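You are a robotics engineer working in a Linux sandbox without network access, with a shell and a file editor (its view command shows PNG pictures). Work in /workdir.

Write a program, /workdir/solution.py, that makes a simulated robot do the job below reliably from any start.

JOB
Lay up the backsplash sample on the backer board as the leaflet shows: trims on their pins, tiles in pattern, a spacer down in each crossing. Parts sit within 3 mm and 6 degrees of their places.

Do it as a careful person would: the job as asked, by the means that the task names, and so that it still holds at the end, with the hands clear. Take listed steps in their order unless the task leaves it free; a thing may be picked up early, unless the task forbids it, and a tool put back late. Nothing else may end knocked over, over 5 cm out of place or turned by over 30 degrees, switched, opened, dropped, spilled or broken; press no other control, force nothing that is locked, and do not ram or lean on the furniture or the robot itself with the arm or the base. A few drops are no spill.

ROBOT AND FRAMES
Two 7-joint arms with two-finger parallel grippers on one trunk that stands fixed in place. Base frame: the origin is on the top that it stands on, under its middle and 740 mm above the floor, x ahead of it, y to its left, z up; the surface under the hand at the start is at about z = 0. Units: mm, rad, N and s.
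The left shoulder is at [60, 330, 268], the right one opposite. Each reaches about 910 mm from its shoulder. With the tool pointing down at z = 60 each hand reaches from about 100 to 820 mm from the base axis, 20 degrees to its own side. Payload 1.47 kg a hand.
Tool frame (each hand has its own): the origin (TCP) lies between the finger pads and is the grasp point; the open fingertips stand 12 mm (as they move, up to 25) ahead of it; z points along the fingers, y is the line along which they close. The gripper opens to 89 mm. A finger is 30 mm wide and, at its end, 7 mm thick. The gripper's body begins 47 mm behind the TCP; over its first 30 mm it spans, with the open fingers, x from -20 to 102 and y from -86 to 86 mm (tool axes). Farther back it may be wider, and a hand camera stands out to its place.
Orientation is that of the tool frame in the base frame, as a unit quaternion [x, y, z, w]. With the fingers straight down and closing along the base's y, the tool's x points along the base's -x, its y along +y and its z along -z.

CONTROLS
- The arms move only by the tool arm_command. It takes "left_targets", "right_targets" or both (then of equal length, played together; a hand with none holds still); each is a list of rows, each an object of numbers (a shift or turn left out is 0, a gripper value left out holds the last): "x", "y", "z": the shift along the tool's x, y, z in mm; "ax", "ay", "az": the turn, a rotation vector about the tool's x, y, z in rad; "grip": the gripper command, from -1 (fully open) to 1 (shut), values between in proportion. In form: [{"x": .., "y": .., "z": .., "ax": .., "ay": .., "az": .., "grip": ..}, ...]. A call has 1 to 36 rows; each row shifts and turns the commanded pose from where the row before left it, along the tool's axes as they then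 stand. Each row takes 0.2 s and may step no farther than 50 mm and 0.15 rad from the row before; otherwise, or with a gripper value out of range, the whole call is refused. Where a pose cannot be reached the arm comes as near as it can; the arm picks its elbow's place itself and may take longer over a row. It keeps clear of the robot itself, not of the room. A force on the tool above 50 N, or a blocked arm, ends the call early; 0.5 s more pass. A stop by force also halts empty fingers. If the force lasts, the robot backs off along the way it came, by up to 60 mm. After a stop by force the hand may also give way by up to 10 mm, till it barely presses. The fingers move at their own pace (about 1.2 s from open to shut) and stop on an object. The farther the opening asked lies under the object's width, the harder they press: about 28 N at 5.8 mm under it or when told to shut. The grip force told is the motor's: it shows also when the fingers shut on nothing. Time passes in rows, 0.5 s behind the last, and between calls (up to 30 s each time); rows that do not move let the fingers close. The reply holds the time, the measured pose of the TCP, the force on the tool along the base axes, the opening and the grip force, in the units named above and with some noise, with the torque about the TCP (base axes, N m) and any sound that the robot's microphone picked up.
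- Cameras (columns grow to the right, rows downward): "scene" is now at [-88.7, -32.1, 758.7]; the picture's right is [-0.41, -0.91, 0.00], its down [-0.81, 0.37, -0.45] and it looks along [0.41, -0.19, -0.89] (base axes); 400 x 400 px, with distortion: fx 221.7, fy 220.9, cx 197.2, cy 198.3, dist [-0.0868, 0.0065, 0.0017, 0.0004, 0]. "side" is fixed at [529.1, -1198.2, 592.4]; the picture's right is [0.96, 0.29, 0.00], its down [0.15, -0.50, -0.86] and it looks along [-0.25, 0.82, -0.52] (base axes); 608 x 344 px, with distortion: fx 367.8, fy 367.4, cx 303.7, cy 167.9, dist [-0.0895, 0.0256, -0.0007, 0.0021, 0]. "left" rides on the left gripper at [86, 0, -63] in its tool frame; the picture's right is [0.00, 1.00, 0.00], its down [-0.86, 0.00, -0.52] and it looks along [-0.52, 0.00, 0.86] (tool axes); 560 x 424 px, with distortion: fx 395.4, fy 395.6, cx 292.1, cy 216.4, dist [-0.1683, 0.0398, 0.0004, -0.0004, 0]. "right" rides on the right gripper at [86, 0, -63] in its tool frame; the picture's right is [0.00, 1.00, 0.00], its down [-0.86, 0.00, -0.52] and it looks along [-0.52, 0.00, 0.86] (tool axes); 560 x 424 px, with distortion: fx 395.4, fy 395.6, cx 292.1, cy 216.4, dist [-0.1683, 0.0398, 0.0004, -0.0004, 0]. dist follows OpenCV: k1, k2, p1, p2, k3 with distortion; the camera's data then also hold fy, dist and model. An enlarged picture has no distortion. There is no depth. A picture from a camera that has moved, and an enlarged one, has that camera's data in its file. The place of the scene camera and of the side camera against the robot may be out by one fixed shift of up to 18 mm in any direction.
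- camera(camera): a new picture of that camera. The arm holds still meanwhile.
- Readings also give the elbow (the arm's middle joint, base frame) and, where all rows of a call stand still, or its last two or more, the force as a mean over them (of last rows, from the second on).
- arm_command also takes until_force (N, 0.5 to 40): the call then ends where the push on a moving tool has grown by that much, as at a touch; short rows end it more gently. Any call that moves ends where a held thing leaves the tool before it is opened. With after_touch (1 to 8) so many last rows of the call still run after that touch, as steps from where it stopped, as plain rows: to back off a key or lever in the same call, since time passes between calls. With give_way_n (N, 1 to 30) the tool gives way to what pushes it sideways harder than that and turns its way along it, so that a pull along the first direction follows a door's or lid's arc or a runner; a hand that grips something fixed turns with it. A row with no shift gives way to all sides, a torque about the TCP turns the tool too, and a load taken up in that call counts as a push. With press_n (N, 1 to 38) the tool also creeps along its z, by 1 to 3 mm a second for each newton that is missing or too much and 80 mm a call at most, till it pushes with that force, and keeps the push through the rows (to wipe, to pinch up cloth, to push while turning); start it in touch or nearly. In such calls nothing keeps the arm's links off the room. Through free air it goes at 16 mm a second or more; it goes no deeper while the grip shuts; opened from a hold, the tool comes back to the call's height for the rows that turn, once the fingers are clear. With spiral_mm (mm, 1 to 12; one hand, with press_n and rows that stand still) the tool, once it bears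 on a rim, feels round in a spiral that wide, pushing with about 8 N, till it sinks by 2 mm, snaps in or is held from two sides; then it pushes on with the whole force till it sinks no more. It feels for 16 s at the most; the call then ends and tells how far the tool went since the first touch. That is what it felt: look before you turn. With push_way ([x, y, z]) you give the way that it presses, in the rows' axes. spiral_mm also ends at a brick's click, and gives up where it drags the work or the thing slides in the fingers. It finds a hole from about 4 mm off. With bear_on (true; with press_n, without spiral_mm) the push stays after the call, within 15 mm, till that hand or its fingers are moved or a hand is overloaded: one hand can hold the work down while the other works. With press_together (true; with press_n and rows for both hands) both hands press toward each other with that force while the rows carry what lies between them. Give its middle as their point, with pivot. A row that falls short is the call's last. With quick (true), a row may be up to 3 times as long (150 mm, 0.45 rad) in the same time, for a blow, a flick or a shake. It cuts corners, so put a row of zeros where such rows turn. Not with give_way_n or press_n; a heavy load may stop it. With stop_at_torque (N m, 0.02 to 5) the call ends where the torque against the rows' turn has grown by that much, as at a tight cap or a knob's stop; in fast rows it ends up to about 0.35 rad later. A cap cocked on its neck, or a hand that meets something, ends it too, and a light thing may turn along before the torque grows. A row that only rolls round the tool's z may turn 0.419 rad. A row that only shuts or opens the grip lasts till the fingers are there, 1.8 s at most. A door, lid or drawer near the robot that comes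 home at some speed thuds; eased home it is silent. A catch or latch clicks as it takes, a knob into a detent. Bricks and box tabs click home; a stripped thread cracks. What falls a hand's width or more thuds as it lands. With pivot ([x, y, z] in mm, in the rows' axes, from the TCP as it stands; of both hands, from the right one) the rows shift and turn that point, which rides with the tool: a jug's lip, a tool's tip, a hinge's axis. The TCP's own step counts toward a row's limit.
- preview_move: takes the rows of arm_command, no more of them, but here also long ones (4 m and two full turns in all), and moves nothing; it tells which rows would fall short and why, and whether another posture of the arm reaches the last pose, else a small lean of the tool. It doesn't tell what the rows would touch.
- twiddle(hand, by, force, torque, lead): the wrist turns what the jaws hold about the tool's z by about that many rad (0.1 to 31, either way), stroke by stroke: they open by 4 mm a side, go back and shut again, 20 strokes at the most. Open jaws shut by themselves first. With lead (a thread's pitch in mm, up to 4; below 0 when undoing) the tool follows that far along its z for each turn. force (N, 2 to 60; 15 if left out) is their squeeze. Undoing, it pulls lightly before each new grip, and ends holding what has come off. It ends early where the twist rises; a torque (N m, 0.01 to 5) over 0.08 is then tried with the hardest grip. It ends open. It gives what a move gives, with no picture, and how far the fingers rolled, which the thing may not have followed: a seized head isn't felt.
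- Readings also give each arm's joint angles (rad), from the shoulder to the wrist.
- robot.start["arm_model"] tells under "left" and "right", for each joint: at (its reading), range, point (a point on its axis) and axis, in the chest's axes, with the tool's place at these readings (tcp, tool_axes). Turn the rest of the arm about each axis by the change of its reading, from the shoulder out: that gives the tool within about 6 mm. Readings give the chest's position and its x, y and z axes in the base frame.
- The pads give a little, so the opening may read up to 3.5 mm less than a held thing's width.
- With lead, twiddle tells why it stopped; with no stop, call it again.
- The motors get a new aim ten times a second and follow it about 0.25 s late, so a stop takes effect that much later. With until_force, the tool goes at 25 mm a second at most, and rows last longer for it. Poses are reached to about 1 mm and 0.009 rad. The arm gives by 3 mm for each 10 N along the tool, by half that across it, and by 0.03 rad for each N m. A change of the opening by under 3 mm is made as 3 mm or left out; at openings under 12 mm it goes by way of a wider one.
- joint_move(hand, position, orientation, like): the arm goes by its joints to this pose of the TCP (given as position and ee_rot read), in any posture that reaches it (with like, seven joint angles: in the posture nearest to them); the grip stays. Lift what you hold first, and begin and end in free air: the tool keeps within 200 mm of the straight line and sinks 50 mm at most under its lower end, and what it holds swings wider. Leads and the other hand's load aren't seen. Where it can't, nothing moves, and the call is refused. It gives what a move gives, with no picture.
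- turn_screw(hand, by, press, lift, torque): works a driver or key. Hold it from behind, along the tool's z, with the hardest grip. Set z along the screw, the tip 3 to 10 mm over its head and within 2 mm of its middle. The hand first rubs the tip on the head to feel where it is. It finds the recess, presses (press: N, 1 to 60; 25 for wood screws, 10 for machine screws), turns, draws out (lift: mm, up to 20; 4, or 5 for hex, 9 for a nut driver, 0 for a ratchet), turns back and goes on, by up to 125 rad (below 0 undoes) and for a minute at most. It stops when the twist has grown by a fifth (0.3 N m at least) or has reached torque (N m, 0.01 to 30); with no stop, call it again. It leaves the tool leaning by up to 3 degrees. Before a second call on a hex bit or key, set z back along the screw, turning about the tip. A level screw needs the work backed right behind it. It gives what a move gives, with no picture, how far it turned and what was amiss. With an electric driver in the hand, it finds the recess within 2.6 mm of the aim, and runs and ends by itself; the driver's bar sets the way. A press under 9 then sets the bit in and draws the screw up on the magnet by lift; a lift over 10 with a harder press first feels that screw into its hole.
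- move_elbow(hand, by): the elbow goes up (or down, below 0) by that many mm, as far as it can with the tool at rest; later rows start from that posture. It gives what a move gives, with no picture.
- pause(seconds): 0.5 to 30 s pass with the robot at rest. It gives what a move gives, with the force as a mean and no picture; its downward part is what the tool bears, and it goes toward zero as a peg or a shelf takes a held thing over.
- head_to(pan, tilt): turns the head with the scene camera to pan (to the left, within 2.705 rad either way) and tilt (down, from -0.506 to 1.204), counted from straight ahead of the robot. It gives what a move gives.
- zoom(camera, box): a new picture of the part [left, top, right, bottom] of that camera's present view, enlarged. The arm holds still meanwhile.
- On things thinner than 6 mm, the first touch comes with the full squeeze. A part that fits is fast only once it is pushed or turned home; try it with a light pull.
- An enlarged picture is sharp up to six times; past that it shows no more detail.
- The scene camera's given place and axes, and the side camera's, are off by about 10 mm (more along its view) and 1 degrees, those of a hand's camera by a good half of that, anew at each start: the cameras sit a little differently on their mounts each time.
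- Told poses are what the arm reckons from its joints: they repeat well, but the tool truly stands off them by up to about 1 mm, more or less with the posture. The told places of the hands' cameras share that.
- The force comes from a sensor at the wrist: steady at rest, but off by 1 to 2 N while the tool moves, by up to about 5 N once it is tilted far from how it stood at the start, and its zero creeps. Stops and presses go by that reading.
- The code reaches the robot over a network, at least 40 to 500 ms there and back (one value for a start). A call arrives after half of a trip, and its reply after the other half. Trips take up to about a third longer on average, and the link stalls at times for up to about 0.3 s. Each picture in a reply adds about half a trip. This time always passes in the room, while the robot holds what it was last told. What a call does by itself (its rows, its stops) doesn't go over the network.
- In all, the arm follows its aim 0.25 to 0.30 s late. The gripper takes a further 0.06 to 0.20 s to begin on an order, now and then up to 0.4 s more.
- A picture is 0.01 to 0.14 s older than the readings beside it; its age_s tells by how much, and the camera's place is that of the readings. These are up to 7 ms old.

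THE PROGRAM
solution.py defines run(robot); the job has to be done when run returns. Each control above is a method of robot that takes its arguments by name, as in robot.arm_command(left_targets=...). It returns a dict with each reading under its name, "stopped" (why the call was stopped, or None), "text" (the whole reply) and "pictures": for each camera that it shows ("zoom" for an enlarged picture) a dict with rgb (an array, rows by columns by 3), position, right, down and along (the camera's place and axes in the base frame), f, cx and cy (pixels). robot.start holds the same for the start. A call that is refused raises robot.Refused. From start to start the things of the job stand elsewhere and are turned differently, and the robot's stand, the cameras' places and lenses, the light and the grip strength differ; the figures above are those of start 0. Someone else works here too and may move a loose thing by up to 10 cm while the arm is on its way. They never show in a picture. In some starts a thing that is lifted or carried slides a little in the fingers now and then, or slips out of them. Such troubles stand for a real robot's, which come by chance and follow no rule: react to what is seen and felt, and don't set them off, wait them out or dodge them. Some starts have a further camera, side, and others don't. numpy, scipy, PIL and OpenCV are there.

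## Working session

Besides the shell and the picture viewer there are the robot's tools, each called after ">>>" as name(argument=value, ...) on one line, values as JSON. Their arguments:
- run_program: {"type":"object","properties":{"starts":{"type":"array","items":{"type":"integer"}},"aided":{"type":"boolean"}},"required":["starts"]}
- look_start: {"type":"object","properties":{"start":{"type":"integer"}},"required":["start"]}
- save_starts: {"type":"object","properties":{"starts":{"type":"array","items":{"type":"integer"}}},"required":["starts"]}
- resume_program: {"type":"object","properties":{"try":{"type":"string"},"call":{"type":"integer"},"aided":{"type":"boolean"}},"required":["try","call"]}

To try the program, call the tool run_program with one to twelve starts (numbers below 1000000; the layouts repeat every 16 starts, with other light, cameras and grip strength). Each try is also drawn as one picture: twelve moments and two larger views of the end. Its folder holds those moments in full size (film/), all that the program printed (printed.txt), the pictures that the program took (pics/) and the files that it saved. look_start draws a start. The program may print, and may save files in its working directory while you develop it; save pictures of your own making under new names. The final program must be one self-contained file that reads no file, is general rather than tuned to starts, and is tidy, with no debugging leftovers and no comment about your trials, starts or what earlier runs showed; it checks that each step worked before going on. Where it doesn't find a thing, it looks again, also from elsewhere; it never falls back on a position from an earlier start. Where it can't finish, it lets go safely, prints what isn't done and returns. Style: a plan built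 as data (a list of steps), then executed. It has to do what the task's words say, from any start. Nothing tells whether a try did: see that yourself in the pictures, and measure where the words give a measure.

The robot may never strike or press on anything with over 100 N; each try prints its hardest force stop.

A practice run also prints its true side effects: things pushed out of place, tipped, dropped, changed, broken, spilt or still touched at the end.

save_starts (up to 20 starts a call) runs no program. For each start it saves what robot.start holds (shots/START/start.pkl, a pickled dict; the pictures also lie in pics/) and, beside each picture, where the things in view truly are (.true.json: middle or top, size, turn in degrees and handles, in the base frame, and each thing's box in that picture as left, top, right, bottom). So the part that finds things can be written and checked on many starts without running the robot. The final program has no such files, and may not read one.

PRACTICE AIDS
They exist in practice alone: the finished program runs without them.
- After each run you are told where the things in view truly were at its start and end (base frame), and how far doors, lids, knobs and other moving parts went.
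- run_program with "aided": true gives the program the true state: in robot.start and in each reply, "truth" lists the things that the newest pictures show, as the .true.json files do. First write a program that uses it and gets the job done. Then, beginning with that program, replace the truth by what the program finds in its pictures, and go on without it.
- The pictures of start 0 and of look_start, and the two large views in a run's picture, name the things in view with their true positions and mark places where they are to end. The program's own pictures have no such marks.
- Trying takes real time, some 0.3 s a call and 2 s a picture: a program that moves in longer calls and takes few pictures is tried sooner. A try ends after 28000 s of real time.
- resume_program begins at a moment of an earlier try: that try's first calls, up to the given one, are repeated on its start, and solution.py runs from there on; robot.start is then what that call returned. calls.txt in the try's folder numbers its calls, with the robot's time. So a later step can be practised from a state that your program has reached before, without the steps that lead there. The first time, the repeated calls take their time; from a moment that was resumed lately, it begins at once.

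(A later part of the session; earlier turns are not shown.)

```bash
cd /workdir && cat src/p3_vision.py src/p4_arm.py
```

```text
# -------------------------------------------------------------------------------------- vision

def spread(x, y, z, roll, pitch, yaw):
    """How far a guessed pose may be out, in mm and degrees."""
    return np.array([x, y, z, *np.radians([roll, pitch, yaw])])


def settle(errors, spreads, scale):
    """Robust least squares for changes that are expected to be within spreads of zero."""
    change = np.zeros(len(spreads))
    steps = np.eye(len(spreads)) * 1e-3
    for _ in range(4):
        now = errors(change * spreads)
        slope = np.array([errors((change + step) * spreads) - now for step in steps]).T * 1e3
        move = np.zeros(len(spreads))
        for _ in range(4):
            weighted = slope.T / (1 + ((now + slope @ move) / scale) ** 2) ** 2
            move = -np.linalg.solve(weighted @ slope + np.eye(len(spreads)), weighted @ now + change)
        change += move
        if np.abs(slope @ move).max(initial=0) < 0.5:
            break
    return change * spreads


def strongest(profiles, is_line, offsets, expected, reaches, least):
    """Where each profile falls (or, for a line, peaks) most within reach; not a number if nowhere."""
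    response = np.where(is_line[:, None], -gaussian_filter1d(profiles, 2.2, order=2) * 20,
                        -gaussian_filter1d(profiles, 2.0, order=1) * 7)
    before, peak, after = response[:, :-2], response[:, 1:-1], response[:, 2:]
    distance = np.abs(offsets[1:-1] - np.reshape(expected, (-1, 1))) / reaches[:, None]
    merit = np.minimum(peak, 1.2) * (1 - 0.4 * distance)
    merit *= (peak > least) & (peak >= before) & (peak > after) & (distance <= 1)
    best = np.arange(len(merit)), merit.argmax(axis=1)
    bend = np.minimum(before[best] - 2 * peak[best] + after[best], -1e-9)
    return np.where(merit[best] > 0, offsets[1:-1][best[1]] + 0.25 * (before[best] - after[best]) / bend, np.nan)


@dataclass
class Match:
    """The marks of a sketch that were found in a picture."""
    points: np.ndarray
    pixels: np.ndarray
    normals: np.ndarray
    in_view: int


@dataclass
class Fit:
    at: np.ndarray
    match: Match
    hits: int
    pinning: int                # the hits that would tell of a shift in the way that shows least

    @property
    def support(self):
        return self.hits / max(self.match.in_view, 1)

    @property
    def merit(self):
        return 2 * self.hits - self.match.in_view


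class Picture:
    """A hand camera's picture, with what is needed to measure in it."""

    def __init__(self, shot, arm):
        self.arm = arm
        self.rgb = shot["rgb"]
        self.told = frame_of(shot["position"], [shot["right"], shot["down"], shot["along"]])
        self.focal = np.array([shot["f"], shot.get("fy", shot["f"])])
        self.centre = np.array([shot["cx"], shot["cy"]])
        self.lens = shot.get("dist", np.zeros(5))
        self.tool = arm.tool
        self.fingers = [finger.at(arm.tool) for finger in finger_shapes(arm.opening)]
        self.logs = np.log(self.rgb.astype(np.float32) + 3)

    @property
    def camera(self):
        return self.told @ self.arm.mount

    @property
    def eye(self):
        return self.camera[:3, 3]

    def pixels(self, points, camera=None):
        local = apply(inverse(self.camera if camera is None else camera), points)
        depth = np.maximum(local[..., 2], 1e-3)
        x, y = np.clip(local[..., 0] / depth, -1.3, 1.3), np.clip(local[..., 1] / depth, -1.3, 1.3)
        k1, k2, p1, p2, k3 = self.lens
        r2 = x * x + y * y
        gain = 1 + r2 * (k1 + r2 * (k2 + r2 * k3))
        bent = [x * gain + 2 * p1 * x * y + p2 * (r2 + 2 * x * x),
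                y * gain + 2 * p2 * x * y + p1 * (r2 + 2 * y * y)]
        return np.stack(bent, axis=-1) * self.focal + self.centre

    def shows(self, points, solids=()):
        pixels, eye = self.pixels(points), self.eye
        shown = ((pixels > 4) & (pixels < np.array(self.rgb.shape[1::-1]) - 5)).all(axis=-1)
        for solid in (*self.fingers, *solids):
            shown[shown] = ~solid.hides(eye, points[shown])
        return shown

    def sample(self, pixels):
        pixels = pixels.astype(np.float32)
        return cv2.remap(self.logs, pixels[..., 0], pixels[..., 1], cv2.INTER_LINEAR,
                         borderMode=cv2.BORDER_REPLICATE)

    def tones(self, points):
        """The logarithms of the colours at the points, counted from the board's grey."""
        return self.sample(self.pixels(points)[None])[0] - self.arm.grey

    def match(self, model, at, reach, solids):
        """Look for the model's visible marks within reach of where they are expected."""
        marks, eye = placed_sketch(at, model.sketch), self.eye
        facing = np.einsum("nfk,nk->nf", marks[:, 2:4], eye - marks[:, 0]) > 0
        keep = facing[:, 0] != facing[:, 1]
        keep[keep] = self.shows(marks[keep, 0], solids)
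        for body in model.bodies:
            keep[keep] = ~body.at(at).hides(eye, marks[keep, 0])
        if not keep.any():
            return Match(np.zeros((0, 3)), np.zeros((0, 2)), np.zeros((0, 2)), 0)
        points, ways, first, second, tints = marks[keep].transpose(1, 0, 2)
        is_line = norm(first + second) < 1e-6
        outward = unit(np.cross(ways, points - eye))
        outward *= np.where(((first + second) * outward).sum(axis=1) < 0, -1, 1)[:, None]
        pixels = self.pixels(points)
        along = unit(self.pixels(points + 0.1 * ways) - pixels)
        normals = along[:, ::-1] * (-1, 1)
        per_mm = ((self.pixels(points + 0.1 * outward) - pixels) * normals).sum(axis=1) * 10
        normals *= np.sign(per_mm)[:, None]
        reaches = np.clip(reach * np.abs(per_mm), 1.5, 40)
        offsets = np.arange(-np.ceil(reaches.max()) - 4, np.ceil(reaches.max()) + 4.1, 0.5)
        across = pixels[:, None] + normals[:, None] * offsets[:, None]
        slide = along[:, None] * np.where(is_line, 1.6, 0.5)[:, None, None]
        colours = np.mean([self.sample(across + k * slide) for k in range(-2, 3)], axis=0)
        # Edges are picked in the logarithms, which do not mind the light, and placed in plain colours,
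        # where blur favours neither side.
        rough = strongest(np.einsum("nsk,nk->ns", colours, tints), is_line, offsets, 0, reaches, 0.28)
        rows = np.flatnonzero(np.isfinite(rough))
        middle = colours[rows, np.searchsorted(offsets, rough[rows])]
        plain = np.einsum("nsk,nk->ns", np.exp(colours[rows] - middle[:, None]), tints[rows])
        fine = strongest(plain, is_line[rows], offsets, rough[rows], np.full(len(rows), 2.0), 0.1)
        found = pixels[rows] + normals[rows] * np.where(np.isfinite(fine), fine, rough[rows])[:, None]
        return Match(model.sketch[keep, 0][rows], found, normals[rows], len(points))

    def errors(self, match, at, camera=None):
        return ((self.pixels(apply(at, match.points), camera) - match.pixels) * match.normals).sum(axis=1)

    def fit(self, model, guess, spreads, reach, solids=(), pivot=None):
        """The pose near the guess at which the model agrees best with the picture.

        The spreads hold in the axes of the pivot, which is the thing's own frame if left out.
        """
        pivot = guess if pivot is None else pivot
        rest = inverse(pivot) @ guess
        per_mm = self.focal[0] / norm(guess[:3, 3] - self.eye)
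        at = guess
        for width in (reach, reach / 2, reach / 4, 1.0):
            match = self.match(model, at, max(width, 1.0), solids)
            change = settle(lambda c: self.errors(match, pivot @ twist(c) @ rest),
                            spreads, max(1.2, width * per_mm))
            at = pivot @ twist(change) @ rest
        hit, *shifted = [np.abs(self.errors(match, at @ shift)) < max(1.4, 0.5 * per_mm)
                         for shift in (pose(), pose(x=3), pose(y=3))]
        return Fit(at, match, hit.sum(), min((hit & ~still).sum() for still in shifted))


def has_hue(tones, hue):
    (least_red, most_red), (least_yellow, most_yellow) = hue
    red, yellow = tones[..., 0] - tones[..., 1], tones[..., 1] - tones[..., 2]
    return (red > least_red) & (red < most_red) & (yellow > least_yellow) & (yellow < most_yellow)


class TopView:
    """A picture as seen from straight above, on the plane z, in cells of the given size."""

    def __init__(self, picture, z, cell, solids):
        eye, way = picture.eye, picture.camera[:3, 2]
        half = 1.15 * (eye[2] - z)
        middle = eye + way * (z - eye[2]) / way[2]
        steps = np.arange(-half, half, cell)
        self.cell = cell
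        self.points = middle + np.stack(np.meshgrid(steps, steps, [0.0], indexing="ij"), axis=-1)[:, :, 0]
        self.valid = picture.shows(self.points, solids)
        self.tones = cv2.GaussianBlur(picture.sample(picture.pixels(self.points)), (0, 0), 0.8)
        self.tones -= picture.arm.grey

    def scan(self, probes, tint, seeds, yaws, least):
        """Poses, best first, at which the tint falls between the probes' points, with their scores."""
        margin = int(norm(probes).max() / self.cell) + 2
        values = np.pad(np.where(self.valid, self.tones @ tint, np.nan), margin, constant_values=np.nan)
        stride, values = values.shape[1], values.ravel().astype(np.float32)
        cells = np.argwhere(seeds)
        cells = cells[cells.sum(axis=1) % 2 == 0]
        if not len(cells):
            return []
        starts = ((cells + margin) @ (stride, 1))[:, None]
        scores = []
        for yaw in yaws:
            offsets = np.rint(probes @ pose(yaw=yaw)[:2, :2].T / self.cell).astype(int) @ (stride, 1)
            fall = np.clip(values[starts + offsets[:, 0]] - values[starts + offsets[:, 1]], 0, 1)
            scores.append(np.where(np.isnan(fall), 0.15, fall).mean(axis=1))
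        best_yaw, scores = np.argmax(scores, axis=0), np.max(scores, axis=0)
        points, found = self.points[cells[:, 0], cells[:, 1]], []
        while scores.max() > least:
            best = scores.argmax()
            at = pose(*points[best, :2], 0, yaws[best_yaw[best]])
            found.append((at, scores[best]))
            scores[(np.abs(apply(inverse(at), points)[:, :2]) < np.abs(probes).max(axis=(0, 1))).all(axis=1)] = 0
        return found

    def guesses(self, kind):
        """Rough poses of the parts of a kind."""
        coloured = (has_hue(self.tones, kind.hue) & self.valid).astype(np.uint8)
        if kind.probes is not None:
            window = round(30 / self.cell)
            seeds = cv2.blur(coloured.astype(np.float32), (window, window)) > 0.3
            yaws = np.arange(0, PI, 3.6 / kind.body.half[0])
            return [at for at, _ in self.scan(kind.probes, kind.tint, seeds, yaws, 0.52)]
        count, labels = cv2.connectedComponents(coloured)
        blobs = [self.points[labels == label] for label in range(1, count)]
        return [pose(*blob.mean(axis=0)[:2]) for blob in blobs if 180 < len(blob) * self.cell ** 2 < 2200]


# ---------------------------------------------------------------------------------------- arms

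WIDEST = 88.9
FINGER_THICKNESS = 7.7
FINGER_WIDTH = 25.0                 # near its tip
WRIST_LENGTH = 247.0                # from the TCP back to the sixth joint
UPRIGHT_WRIST = 0.0
FLIPPED_WRISTS = (2.8, -2.8)        # angles of the fifth joint with which the hand gets close to its base
UPPER_ARM = (*((along, 0, 50) for along in range(0, 251, 50)), *((along, 75, 50) for along in (0, 55, 110)))
FOREARM = (*((back, 0, 52) for back in range(0, 351, 50)), (0, -52, 40), (50, -52, 36), (100, -35, 36))
HEAD_POST = (box(56, 38, 0, 125).at(pose(-30)), box(62, 35, 0, 860).at(pose(-70)))


def fingertip(opening):
    """How far the fingertips stand ahead of the TCP."""
    return np.interp(opening, (0, 15, 33, 50, 67, 89), (24.6, 25.6, 25.3, 23.5, 20, 13))


def finger_shapes(opening):
    """The two fingers in the tool's frame, a little larger than they are."""
    tip = fingertip(opening)
    layers = ((12, 10, tip + 1.5), (17, 17, tip - 14), (17, 32, -47))
    return [Solid(np.vstack([lattice((-x, x), side * (opening / 2 + np.array([-1.2, y])), (z,))
                             for x, y, z in layers])) for side in (-1, 1)]


def hand_balls(opening):
    """Balls (x, y, z, radius) in the tool's frame that fill the gripper and its camera."""
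    tip, y = fingertip(opening), opening / 2
    finger = [(x, y + 4, tip - 4, 4) for x in (-9, -3, 3, 9)]
    finger += [ball for x in (-7, 7) for ball in ((x, y + 7.5, tip - 16, 7), (x, y + 7, tip - 24, 9))]
    finger += [(0, y + 13, tip - 48, 19), (0, max(y + 18, 40), -62, 24), (0, 22, -105, 38)]
    body = [(86, 0, -68, 23), (84, 0, -80, 20), (55, 0, -90, 28), (-40, 0, -96, 24), (-40, 0, -114, 24),
            (0, -48, -172, 16), (0, 0, -150, 42), (0, 0, -195, 42), (0, 0, -247, 48)]
    return np.array([(x, side * y, z, r) for x, y, z, r in finger for side in (-1, 1)] + body)


class Arm:
    """One arm: its kinematics, its latest readings and its moves."""

    def __init__(self, robot, side):
        self.robot, self.side = robot, side
        model = robot.start["arm_model"][side]
        chest = frame_of(robot.start["chest position"], robot.start["chest axes"])
        self.zero, self.limits = np.array(model["at"]), np.array(model["range"])
        self.pivots = apply(chest, model["point"])
        self.axes = unit(np.array(model["axis"]) @ chest[:3, :3].T)
        self.tool_at_zero = chest @ frame_of(model["tcp"], model["tool_axes"])
        self.screws = np.zeros((7, 4, 4))
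        self.screws[:, :3, :3] = np.cross(np.eye(3), self.axes[:, None])
        self.screws[:, :3, 3] = np.cross(self.pivots, self.axes)
        self.base = self.pivots[0, :2]
        self.sense = np.sign(self.axes[0, 2])
        self.column = np.array([(*self.base, 30 + 40 * k, r) for k, r in enumerate((90, 90, 78, 76, 72, 64, 56))])
        self.column_shape = drum((70, -1), (66, 40), (62, 330)).at(pose(*self.base))
        self.mount = np.eye(4)                          # the camera's true place from its told one
        self.grey = np.log([118, 110, 98])              # the board as this camera shows it
        self.board = None                               # the board as this arm reckons it
        self.read(robot.start)
        self.aim = self.tool                            # the commanded pose, which rows go on from
        self.rest = self.angles                         # its posture while the other arm works
        self.trail = []                                 # postures that it came by, as a way back

    # Kinematics.

    def links(self, angles):
        turn = (np.asarray(angles) - self.zero)[..., None, None]
        frames = np.eye(4) + np.sin(turn) * self.screws + (1 - np.cos(turn)) * (self.screws @ self.screws)
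        for k in range(1, 7):
            frames[..., k, :, :] = frames[..., k - 1, :, :] @ frames[..., k, :, :]
        return frames

    def joint_places(self, frames):
        return np.einsum("...kij,kj->...ki", frames[..., :3, :3], self.pivots) + frames[..., :3, 3]

    def tool_at(self, angles):
        return self.links(angles)[..., 6, :, :] @ self.tool_at_zero

    def solve(self, goal, angles, still=()):
        """The nearest joint angles that reach the goal without moving the joints named in still."""
        angles = np.array(angles, float)
        for _ in range(30):
            frames = self.links(angles)
            tool = frames[6] @ self.tool_at_zero
            error = np.concatenate([(goal - tool)[:3, 3] / 300,
                                    cv2.Rodrigues(goal[:3, :3] @ tool[:3, :3].T)[0].ravel()])
            if norm(error) < 1e-3:
                return angles
            axes = np.einsum("kij,kj->ki", frames[:, :3, :3], self.axes)
            slope = np.hstack([np.cross(axes, tool[:3, 3] - self.joint_places(frames)) / 300, axes])
            slope[list(still)] = 0
            move = slope @ np.linalg.solve(slope.T @ slope + 1e-4 * np.eye(6), error)
            angles += move * min(1, 0.4 / np.abs(move).max())
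        return None

    def allows(self, angles):
        return angles is not None and (np.abs(angles - self.limits.mean(axis=1))
                                       < np.ptp(self.limits, axis=1) / 2 - 0.025).all()

    def polar(self, frame):
        x, y = frame[:2, 3] - self.base
        return np.hypot(x, y), np.arctan2(y, x)

    def polar_pose(self, radius, bearing, z, yaw):
        x, y = self.base + radius * np.array([np.cos(bearing), np.sin(bearing)])
        return pose(x, y, z, yaw) @ FINGERS_DOWN

    def posture(self, goal, wrist):
        """Joint angles for the goal with the elbow up and the fifth joint at the given angle."""
        bearing = self.polar(goal)[1]
        roll = wrap(self.sense * (bearing - heading(goal)) + wrist)
        bend = 1.2 if wrist == UPRIGHT_WRIST else -0.5
        angles = self.solve(goal, (self.sense * bearing, 0, 0, 2.0, wrist, bend, roll), still=(4,))
        if angles is not None:
            angles[6] = wrap(angles[6])
        return angles if self.allows(angles) else None

    def track(self, path, angles):
        """The postures that the arm goes through along a path, or None if it cannot."""
        postures = []
        for goal in path:
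            free = self.solve(goal, angles)
            angles = free if self.allows(free) else self.solve(goal, angles, still=(4,))
            if not self.allows(angles):
                return None
            postures.append(angles)
        return np.array(postures)

    def paths(self, start, end, angles):
        """Groups of like ways for the tool between two poses; long ones swing round the arm's base."""
        (r0, b0), (r1, b1) = self.polar(start), self.polar(end)
        roll = wrap(angles[6] + self.sense * (b1 - b0 - heading(end) + heading(start))) - angles[6]
        turn = b1 - b0 - self.sense * roll
        if apart(start, end) < 190 and abs(turn) < 0.8:
            return [[between(start, end, 30, 0.14)]]

        def curve(middle, bulge):
            sweep = max(r0, r1, middle) * (abs(b1 - b0) + abs(bulge))
            count = int(max(np.hypot(abs(r0 - middle) + abs(r1 - middle), sweep) / 26, abs(turn) / 0.135)) + 2
            path = []
            for share in np.linspace(0, 1, count)[1:-1]:
                weights = np.array([1, 3, 3, 1]) * share ** np.arange(4) * (1 - share) ** np.arange(4)[::-1]
                radius, bearing = weights @ [(r0, b0), (middle, b0 + bulge), (middle, b1 + bulge), (r1, b1)]
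                z = start[2, 3] + (end - start)[2, 3] * share
                path.append(self.polar_pose(radius, bearing, z, heading(start) + turn * share))
            return [*path, end]

        return [[curve(middle, bulge) for bulge in (0, 0.2, -0.2)] for middle in ((r0 + r1) / 2, r0, r1, 200, 450, 620)]

    def link_balls(self, postures):
        """Balls (x, y, z, radius) along the upper arm and the forearm, with their one-sided brackets."""
        frames = self.links(postures)
        _, shoulder, _, elbow, _, wrist, _ = np.moveaxis(self.joint_places(frames), -2, 0)
        axes = self.sense * np.einsum("...kij,kj->k...i", frames[..., :3, :3], self.axes)
        balls = [(shoulder + along * axes[2] + aside * axes[1], radius) for along, aside, radius in UPPER_ARM]
        balls += [(elbow + aside * axes[3], 48) for aside in (-66, -20, 28)]
        balls += [(wrist - back * axes[4] + aside * axes[5], radius) for back, aside, radius in FOREARM]
        return np.stack([np.insert(centre, 3, radius, axis=-1) for centre, radius in balls], axis=-2)

    # Readings and moves.

    def read(self, reply):
        turn = Rotation.from_quat(reply[f"{self.side}_ee_rot"]).as_matrix()
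        self.tool = frame_of(reply[f"{self.side}_position"], turn.T)
        self.angles = np.array(reply[f"{self.side}_joint angles"])
        self.opening = reply[f"{self.side}_width"]
        self.stopped = reply["stopped"]

    def rows(self, path):
        steps = [untwist(inverse(a) @ b) for a, b in zip([self.aim, *path], path)]
        return [dict(zip(("x", "y", "z", "ax", "ay", "az"), map(float, step))) for step in steps]

    def follow(self, stops, step=42.0, opening=None, **options):
        """Move the tool straight from stop to stop.  Tells whether nothing stopped it."""
        path = [self.aim]
        for stop in stops:
            path += between(path[-1], stop, step, 0.145)
        for first in range(1, len(path), 36):
            part = path[first:first + 36]
            rows = self.rows(part)
            if opening is not None:
                rows[0]["grip"] = self.grip_value(opening)
            self.read(self.robot.arm_command(**{f"{self.side}_targets": rows}, **options))
            if self.stopped:
                self.take_up_aim([self.aim, *part])
                return False
            self.aim = part[-1]
        return True

    def take_up_aim(self, path):
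        """After a stop, the commanded pose lies on the path as far as the tool got."""
        dense = [goal for a, b in zip(path, path[1:]) for goal in between(a, b, 0.5, 0.005)]
        gaps = [norm(untwist(inverse(goal) @ self.tool) * (1, 1, 1, 100, 100, 100)) for goal in dense]
        self.aim = dense[np.argmin(gaps)] if min(gaps) < 2.5 else self.tool

    def go(self, *stops, **options):
        """Move the tool through free air, and see that it arrives."""
        goal = stops[-1]
        for way in (stops, [goal]):
            if self.follow(way, **options) and not alike(goal, self.tool, 3, 1.7):      # it may still be on its way
                self.read(self.robot.pause(seconds=1))
            if self.stopped:
                break
            if alike(goal, self.tool, 3, 1.7):
                return
            self.aim = self.tool
            if not alike(goal, self.tool, 15, 6):
                break
        raise Setback(f"the {self.side} hand did not get where it was sent")

    def gets_along(self, stops, **options):
        try:
            self.go(*stops, **options)
        except Setback:
            return False
        return True

    def go_exactly(self, goal):
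        """Go to the goal, and make up for it if the tool comes to rest beside it."""
        self.go(goal)
        off = self.tool[:2, 3] - goal[:2, 3]
        if norm(off) > 0.6:
            self.aim = pose(*off * 0.7) @ self.aim
            self.go(goal)

    def feel_down(self, by, force, slowly=3):
        """Lower the tool, the last bit slowly, till it meets something.  Tells how far short of by it stopped."""
        goal = raised(self.aim, -by)
        path = between(self.aim, raised(goal, min(slowly, by - 0.5)), 3.5, 1)
        self.follow(path + between(path[-1], goal, 1.51, 1), step=3.6, until_force=force)
        return self.tool[2, 3] - goal[2, 3]

    @staticmethod
    def grip_value(opening):
        return float(np.clip(1 - 2 * opening / WIDEST, -1, 1))

    def set_opening(self, opening):
        self.read(self.robot.arm_command(**{f"{self.side}_targets": [{"grip": self.grip_value(opening)}]}))

    def reaches(self, legs):
        """Ask the robot whether it can take the tool along the legs of a route."""
        path, ends = sum(legs, []), np.cumsum([len(leg) for leg in legs]) - 1
        picks = np.union1d(ends, np.linspace(0, ends[-1], 37 - len(legs)).round().astype(int))
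        reply = self.robot.preview_move(**{f"{self.side}_targets": self.rows([path[k] for k in picks])})
        return "fall short" not in reply["text"]

    def swing(self, angles, goal):
        """Go by the joints to the goal, in the given posture.  Tells whether that worked."""
        turn = Rotation.from_matrix(goal[:3, :3]).as_quat()
        try:
            self.read(self.robot.joint_move(hand=self.side, position=goal[:3, 3].tolist(),
                                            orientation=turn.tolist(), like=np.asarray(angles).tolist()))
        except self.robot.Refused:
            return False
        arrived = not self.stopped and norm((self.tool - goal)[:3, 3]) < 3
        self.aim = goal if arrived else self.tool
        # With the upper arm upright, the first and the third joint may stand in for each other.
        return arrived and np.abs(np.delete(self.angles - angles, (0, 2))).max() < 0.5

    def picture(self):
        return Picture(self.robot.camera(camera=self.side)["pictures"][self.side], self)
```

```bash
cd /workdir && cat src/p5_mover.py
```

```text
# ------------------------------------------------------------------------------ motion planning

TALLEST = 290.0             # nothing on the bench stands higher
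SAFE_HEIGHT = 350.0         # of the TCP
LOOK_HEIGHT = 100.0
CARRY_HEIGHT = 45.0         # of a carried part's underside
WIDE_BERTH = 25.0           # room left to tall things in passing, if it can be had
NARROW_BERTH = 10.0
RELEASE = 4.0               # the fingers open by this much to let a part go
LOOK, GRASP, LIFT, CARRY, HOVER, SEAT = range(6)        # the stops of a route that moves a part


def carried_along(frames, balls):
    """Where balls that ride with a frame are for each of its poses."""
    centres = np.einsum("...ij,bj->...bi", frames[..., :3, :3], balls[:, :3]) + frames[..., None, :3, 3]
    return np.concatenate([centres, np.broadcast_to(balls[:, 3:], (*centres.shape[:-1], 1))], axis=-1)


def gap(moving, fixed):
    """The least gap between two sets of balls, for each pose of the moving set."""
    return (norm(moving[:, :, None, :3] - fixed[:, :3]) - moving[..., 3:] - fixed[:, 3]).min(axis=(1, 2))


@dataclass
class Route:
    """One of the ways to do a manoeuvre: tool poses to pass, and what the hand does on them."""
    stops: list
    opening: float
    cost: float = 0.0
    arm: Arm = None             # None leaves the choice free
    part: Part = None           # the part that the fingers may touch
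    hold: np.ndarray = None     # the tool in the part's frame, if the part is carried
    turn: float = 0.0           # which of the part's like turns it is set down in
    legs: list = field(default_factory=list)

    def balls(self, stop):
        """The hand and its load on the way to a stop."""
        if self.hold is None or stop <= LIFT:
            return hand_balls(self.opening)
        if stop == SEAT:
            return hand_balls(self.part.kind.width + RELEASE)
        half = self.part.kind.body.half
        spans = [np.linspace(-h + 7, h - 7, int(h / 8) + 1) for h in half[:2]]
        centres = apply(inverse(self.hold), lattice(*spans, (10,)))
        return np.vstack([hand_balls(self.part.kind.width), np.c_[centres, np.full(len(centres), 10)]])


class Mover:
    """Moves one arm at a time clear of the bench's things, with the other one parked."""

    def __init__(self, robot):
        self.arms = [Arm(robot, side) for side in ("left", "right")]
        self.active = None
        self.tall = list(HEAD_POST)
        self.worktop = None         # the area known to hold nothing but the board and the parts
        self.dead_ends = []         # postures to which no way was found

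    def low_things(self, but=None):
        return []

    def add_to_worktop(self, points):
        known = [] if self.worktop is None else self.worktop.points[self.worktop.vertices]
        self.worktop = ConvexHull([*known, *points[:, :2]])

    def off_worktop(self, points):
        """How far the points lie outside the worktop; below zero inside it."""
        if self.worktop is None:
            return np.full(points.shape[:-1], np.inf)
        return (points[..., :2] @ self.worktop.equations[:, :2].T + self.worktop.equations[:, 2]).max(axis=-1)

    def other(self, arm):
        return self.arms[1 - self.arms.index(arm)]

    def tall_slack(self, hand):
        """The room that the hand's balls have left to the tall things, at each of its poses."""
        room = [(solid.distance(hand[..., :3]) - hand[..., 3]).min(axis=1) - 6 for solid in self.tall]
        return np.min(room + [gap(hand, arm.column) for arm in self.arms], axis=0)

    def hand_slack(self, hand, spare):
        """The room that the hand's balls have left at each pose: to tall things, and to low ones."""
        centres, radii = hand[..., :3], hand[..., 3]
        low = [centres[..., 2] - np.clip(2.2 * (self.off_worktop(centres) - 60), 0.5, TALLEST)]
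        if (centres[..., 2] - radii).min() < 50:
            low += [solid.distance(centres) for solid in self.low_things(spare)]
        return self.tall_slack(hand), (np.min(low, axis=0) - radii).min(axis=1)

    def berth(self, path, balls):
        """How widely the hand passes the tall things all along a path.  Near its ends, less room is as good."""
        hand = carried_along(np.array(path), balls)
        hand = np.concatenate(np.linspace(hand[:-1], hand[1:], 4, axis=1)[:, 1:])
        places = hand[..., :2].mean(axis=1)
        from_ends = np.minimum(norm(places - places[0]), norm(places - places[-1]))
        return min(WIDE_BERTH, *self.tall_slack(hand) / np.clip(from_ends / 100, 0.001, 1))

    def slack(self, arm, postures, balls, spare=None):
        """The room that the whole arm has left in each posture, with the other arm at its rest."""
        hand, links = carried_along(arm.tool_at(postures), balls), arm.link_balls(postures)
        tall, low = self.hand_slack(hand, spare)
        room = [solid.distance(links[..., :3]) - 10 for solid in self.tall]
        room.append(links[..., 2] - np.clip(110 + self.off_worktop(links), 45, 110))
        other = self.other(arm)
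        resting = np.vstack([other.link_balls(other.rest),
                             carried_along(other.tool_at(other.rest), hand_balls(WIDEST))])
        return np.min([tall, (np.min(room, axis=0) - links[..., 3]).min(axis=1),
                       gap(links, resting) - 20, gap(hand, resting) - 20], axis=0), low

    def swings_clear(self, arm, start, end, margin):
        """Whether a move by the joints is free, with the margin away from its ends."""
        postures = np.linspace(start, end, int(np.abs(end - start).max() / 0.025) + 2)
        tall, low = self.slack(arm, postures, hand_balls(arm.opening))
        places = arm.tool_at(postures)[:, :3, 3]
        from_ends = np.minimum(norm(places - places[0]), norm(places - places[-1]))
        needed = margin * np.minimum(from_ends / 100, 1) + min(tall[0], low[0], 0) - 0.1
        sunk = min(places[0, 2], places[-1, 2]) - places[:, 2].min()
        return (np.minimum(tall, low) >= needed).all() and sunk < 45

    @staticmethod
    def postures_round(arm, posture, sideways):
        """Postures above a given one and, if so wished, beside it."""
        tool = arm.tool_at(posture)
        radius, bearing = arm.polar(tool)
        radii = np.unique([radius, *np.clip([radius - 100, radius + 130], 300, 530)])
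        places = [(r, bearing, z) for z in (SAFE_HEIGHT + 20, 300, 210, 130) if z > tool[2, 3] for r in radii]
        if sideways:
            places += [(r, bearing + aside / r, tool[2, 3] + 20) for r in radii for aside in (-150, -60, 60, 150)]
        ways = [arm.solve(arm.polar_pose(*place, heading(tool)), posture, still=(4,)) for place in places]
        ways += [arm.posture(arm.polar_pose(r, bearing, SAFE_HEIGHT + 25, yaw), UPRIGHT_WRIST)
                 for r, yaw in ((np.clip(radius, 300, 530), heading(tool)), (330, bearing))]
        return [way for way in ways if arm.allows(way)]

    @staticmethod
    def postures_between(arm, start, end):
        """Postures on the direct way by the joints, with the hand lifted where that way dips."""
        ways = [arm.solve(at_height(arm.tool_at(way), SAFE_HEIGHT + 40), way) for way in np.linspace(start, end, 6)]
        return [way for way in ways if arm.allows(way)]

    def chain(self, arm, end):
        """The shortest list of postures by which the arm can swing to the end, or None."""
        for margin, sideways in ((25, False), (6, False), (6, True)):
            chains, unreached = [[arm.angles]], None
            for chain in chains:
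                if self.swings_clear(arm, chain[-1], end, margin):
                    return [*chain, end]
                if unreached is None:
                    unreached = [way for each in (arm.angles, end) for way in self.postures_round(arm, each, sideways)]
                    if sideways:
                        unreached += arm.trail[-8:] + self.postures_between(arm, arm.angles, end)
                free = [self.swings_clear(arm, chain[-1], way, margin) for way in unreached]
                chains += [[*chain, way] for way in itertools.compress(unreached, free)]
                unreached = [way for way, reached in zip(unreached, free) if not reached]
        return None

    def travel(self, arm, angles, goal):
        """Take the empty hand to the goal by the joints.  Tells whether that worked."""
        chain = self.chain(arm, angles)
        if chain is None:
            self.dead_ends.append(angles)
            return False
        arm.trail += chain
        postures = []
        for start, end in zip(chain, chain[1:]):
            postures += list(np.linspace(start, end, int(abs(end[0] - start[0]) / 1.3) + 2)[1:])
        return all(arm.swing(posture, arm.tool_at(posture)) for posture in postures[:-1]) and arm.swing(angles, goal)

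    def withdraw(self, arm, height=LOOK_HEIGHT):
        if arm.aim[2, 3] < height - 5:
            arm.gets_along([at_height(arm.aim, height)])

    def park(self, arm):
        self.withdraw(arm)
        for bearing in np.sign(arm.base[1]) * np.radians((95, 75, 115)):
            goal = arm.polar_pose(400, bearing, SAFE_HEIGHT + 50, bearing)
            if self.travel(arm, arm.posture(goal, UPRIGHT_WRIST), goal):
                arm.rest = arm.angles
                return True
        return False

    def leg(self, arm, angles, start, end, balls, spare):
        """The roomiest free path between two tool poses and the posture at its end, or None."""
        rated = [max(((self.berth([start, *path], balls), path) for path in group), key=lambda entry: entry[0])
                 for group in arm.paths(start, end, angles)]
        for berth, path in sorted(rated, key=lambda entry: -entry[0]):
            postures = arm.track(path, angles) if berth >= NARROW_BERTH else None
            if postures is not None and np.min(self.slack(arm, postures, balls, spare)) >= 0:
                return path, postures[-1]
        return None, None

    def trace(self, arm, angles, route, start):
        """Go through a route in thought.  Gives its legs as lists of poses, or None."""
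        legs = []
        for stop, ends in enumerate(zip([start, *route.stops], route.stops)):
            path, angles = self.leg(arm, angles, *ends, route.balls(stop), route.part)
            if path is None:
                return None
            legs.append(path)
        return legs

    def candidates(self, routes):
        """Routes with an arm and a wrist (None: as it stands), the most comfortable first."""
        ranked = []
        for route in routes:
            wrists = [stop @ pose(z=-WRIST_LENGTH) for stop in route.stops]
            farthest = 728 + 100 * max(tilt(stop) for stop in route.stops)
            for arm in [route.arm] if route.arm else self.arms:
                radii, bearings = np.transpose([arm.polar(wrist) for wrist in wrists])
                if radii.min() < 110 or radii.max() > farthest or np.abs(bearings).max() > 2.9:
                    continue
                cost = route.cost + 2 * (arm is not self.active) + max(radii.max() - 640, 0) / 50
                cramped = max(260 - radii.min(), 0) / 25
                first = route.stops[0]
                if (arm is self.active and apart(first, arm.aim) < 130 and abs((first - arm.aim)[2, 3]) < 130
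                        and abs(wrap(heading(first) - heading(arm.aim))) < 0.8):
                    ranked.append((cost - 1.5 + min(cramped, 1), route, arm, None))
                if radii.min() > 195:
                    twisted = np.abs(wrap(bearings - [heading(stop) for stop in route.stops])).max()
                    ranked.append((cost + cramped + max(twisted - 2.4, 0), route, arm, UPRIGHT_WRIST))
                if radii.max() < 570 and first[2, 3] < 260:
                    ranked += [(cost + 4, route, arm, wrist) for wrist in FLIPPED_WRISTS]
        return [entry[1:] for entry in sorted(ranked, key=lambda entry: entry[0])]

    def ways(self, routes):
        """The routes that can be done, each with its arm and first posture, best first."""
        fitting = {}
        for route, arm, wrist in self.candidates(routes):
            if id(route) not in fitting:
                fitting[id(route)] = all(
                    np.min(self.hand_slack(carried_along(stop[None], route.balls(k)), route.part)) >= 0
                    for k, stop in enumerate(route.stops))
            if not fitting[id(route)]:
                continue
            angles = arm.angles if wrist is None else arm.posture(route.stops[0], wrist)
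            if angles is None or wrist is not None and any(norm(angles - end) < 0.1 for end in self.dead_ends):
                continue
            legs = self.trace(arm, angles, route, arm.aim if wrist is None else route.stops[0])
            if legs:
                yield replace(route, arm=arm, legs=legs), None if wrist is None else angles

    def possible(self, routes):
        return next(self.ways(routes), None) is not None

    def enter(self, routes):
        """Bring a hand to the first stop of the best route.  Gives that route, or None."""
        for route, angles in itertools.islice(self.ways(routes), 8):
            arm = route.arm
            if self.active not in (None, arm) and not self.park(self.active):
                raise Setback("an arm cannot be parked")
            self.active = arm
            if angles is None:
                arm.trail.append(arm.angles)
                arrived = arm.gets_along(route.legs[0], opening=route.opening)
            else:
                self.withdraw(arm, min(LOOK_HEIGHT, route.stops[0][2, 3]))
                if abs(arm.opening - route.opening) > 4:
                    arm.set_opening(route.opening)
                arrived = self.travel(arm, angles, route.stops[0])
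            if arrived and abs(arm.opening - route.opening) > 4:
                arm.set_opening(route.opening)
            if arrived and (len(route.legs) == 1 or arm.reaches(route.legs[1:])):
                return route
        return None
```

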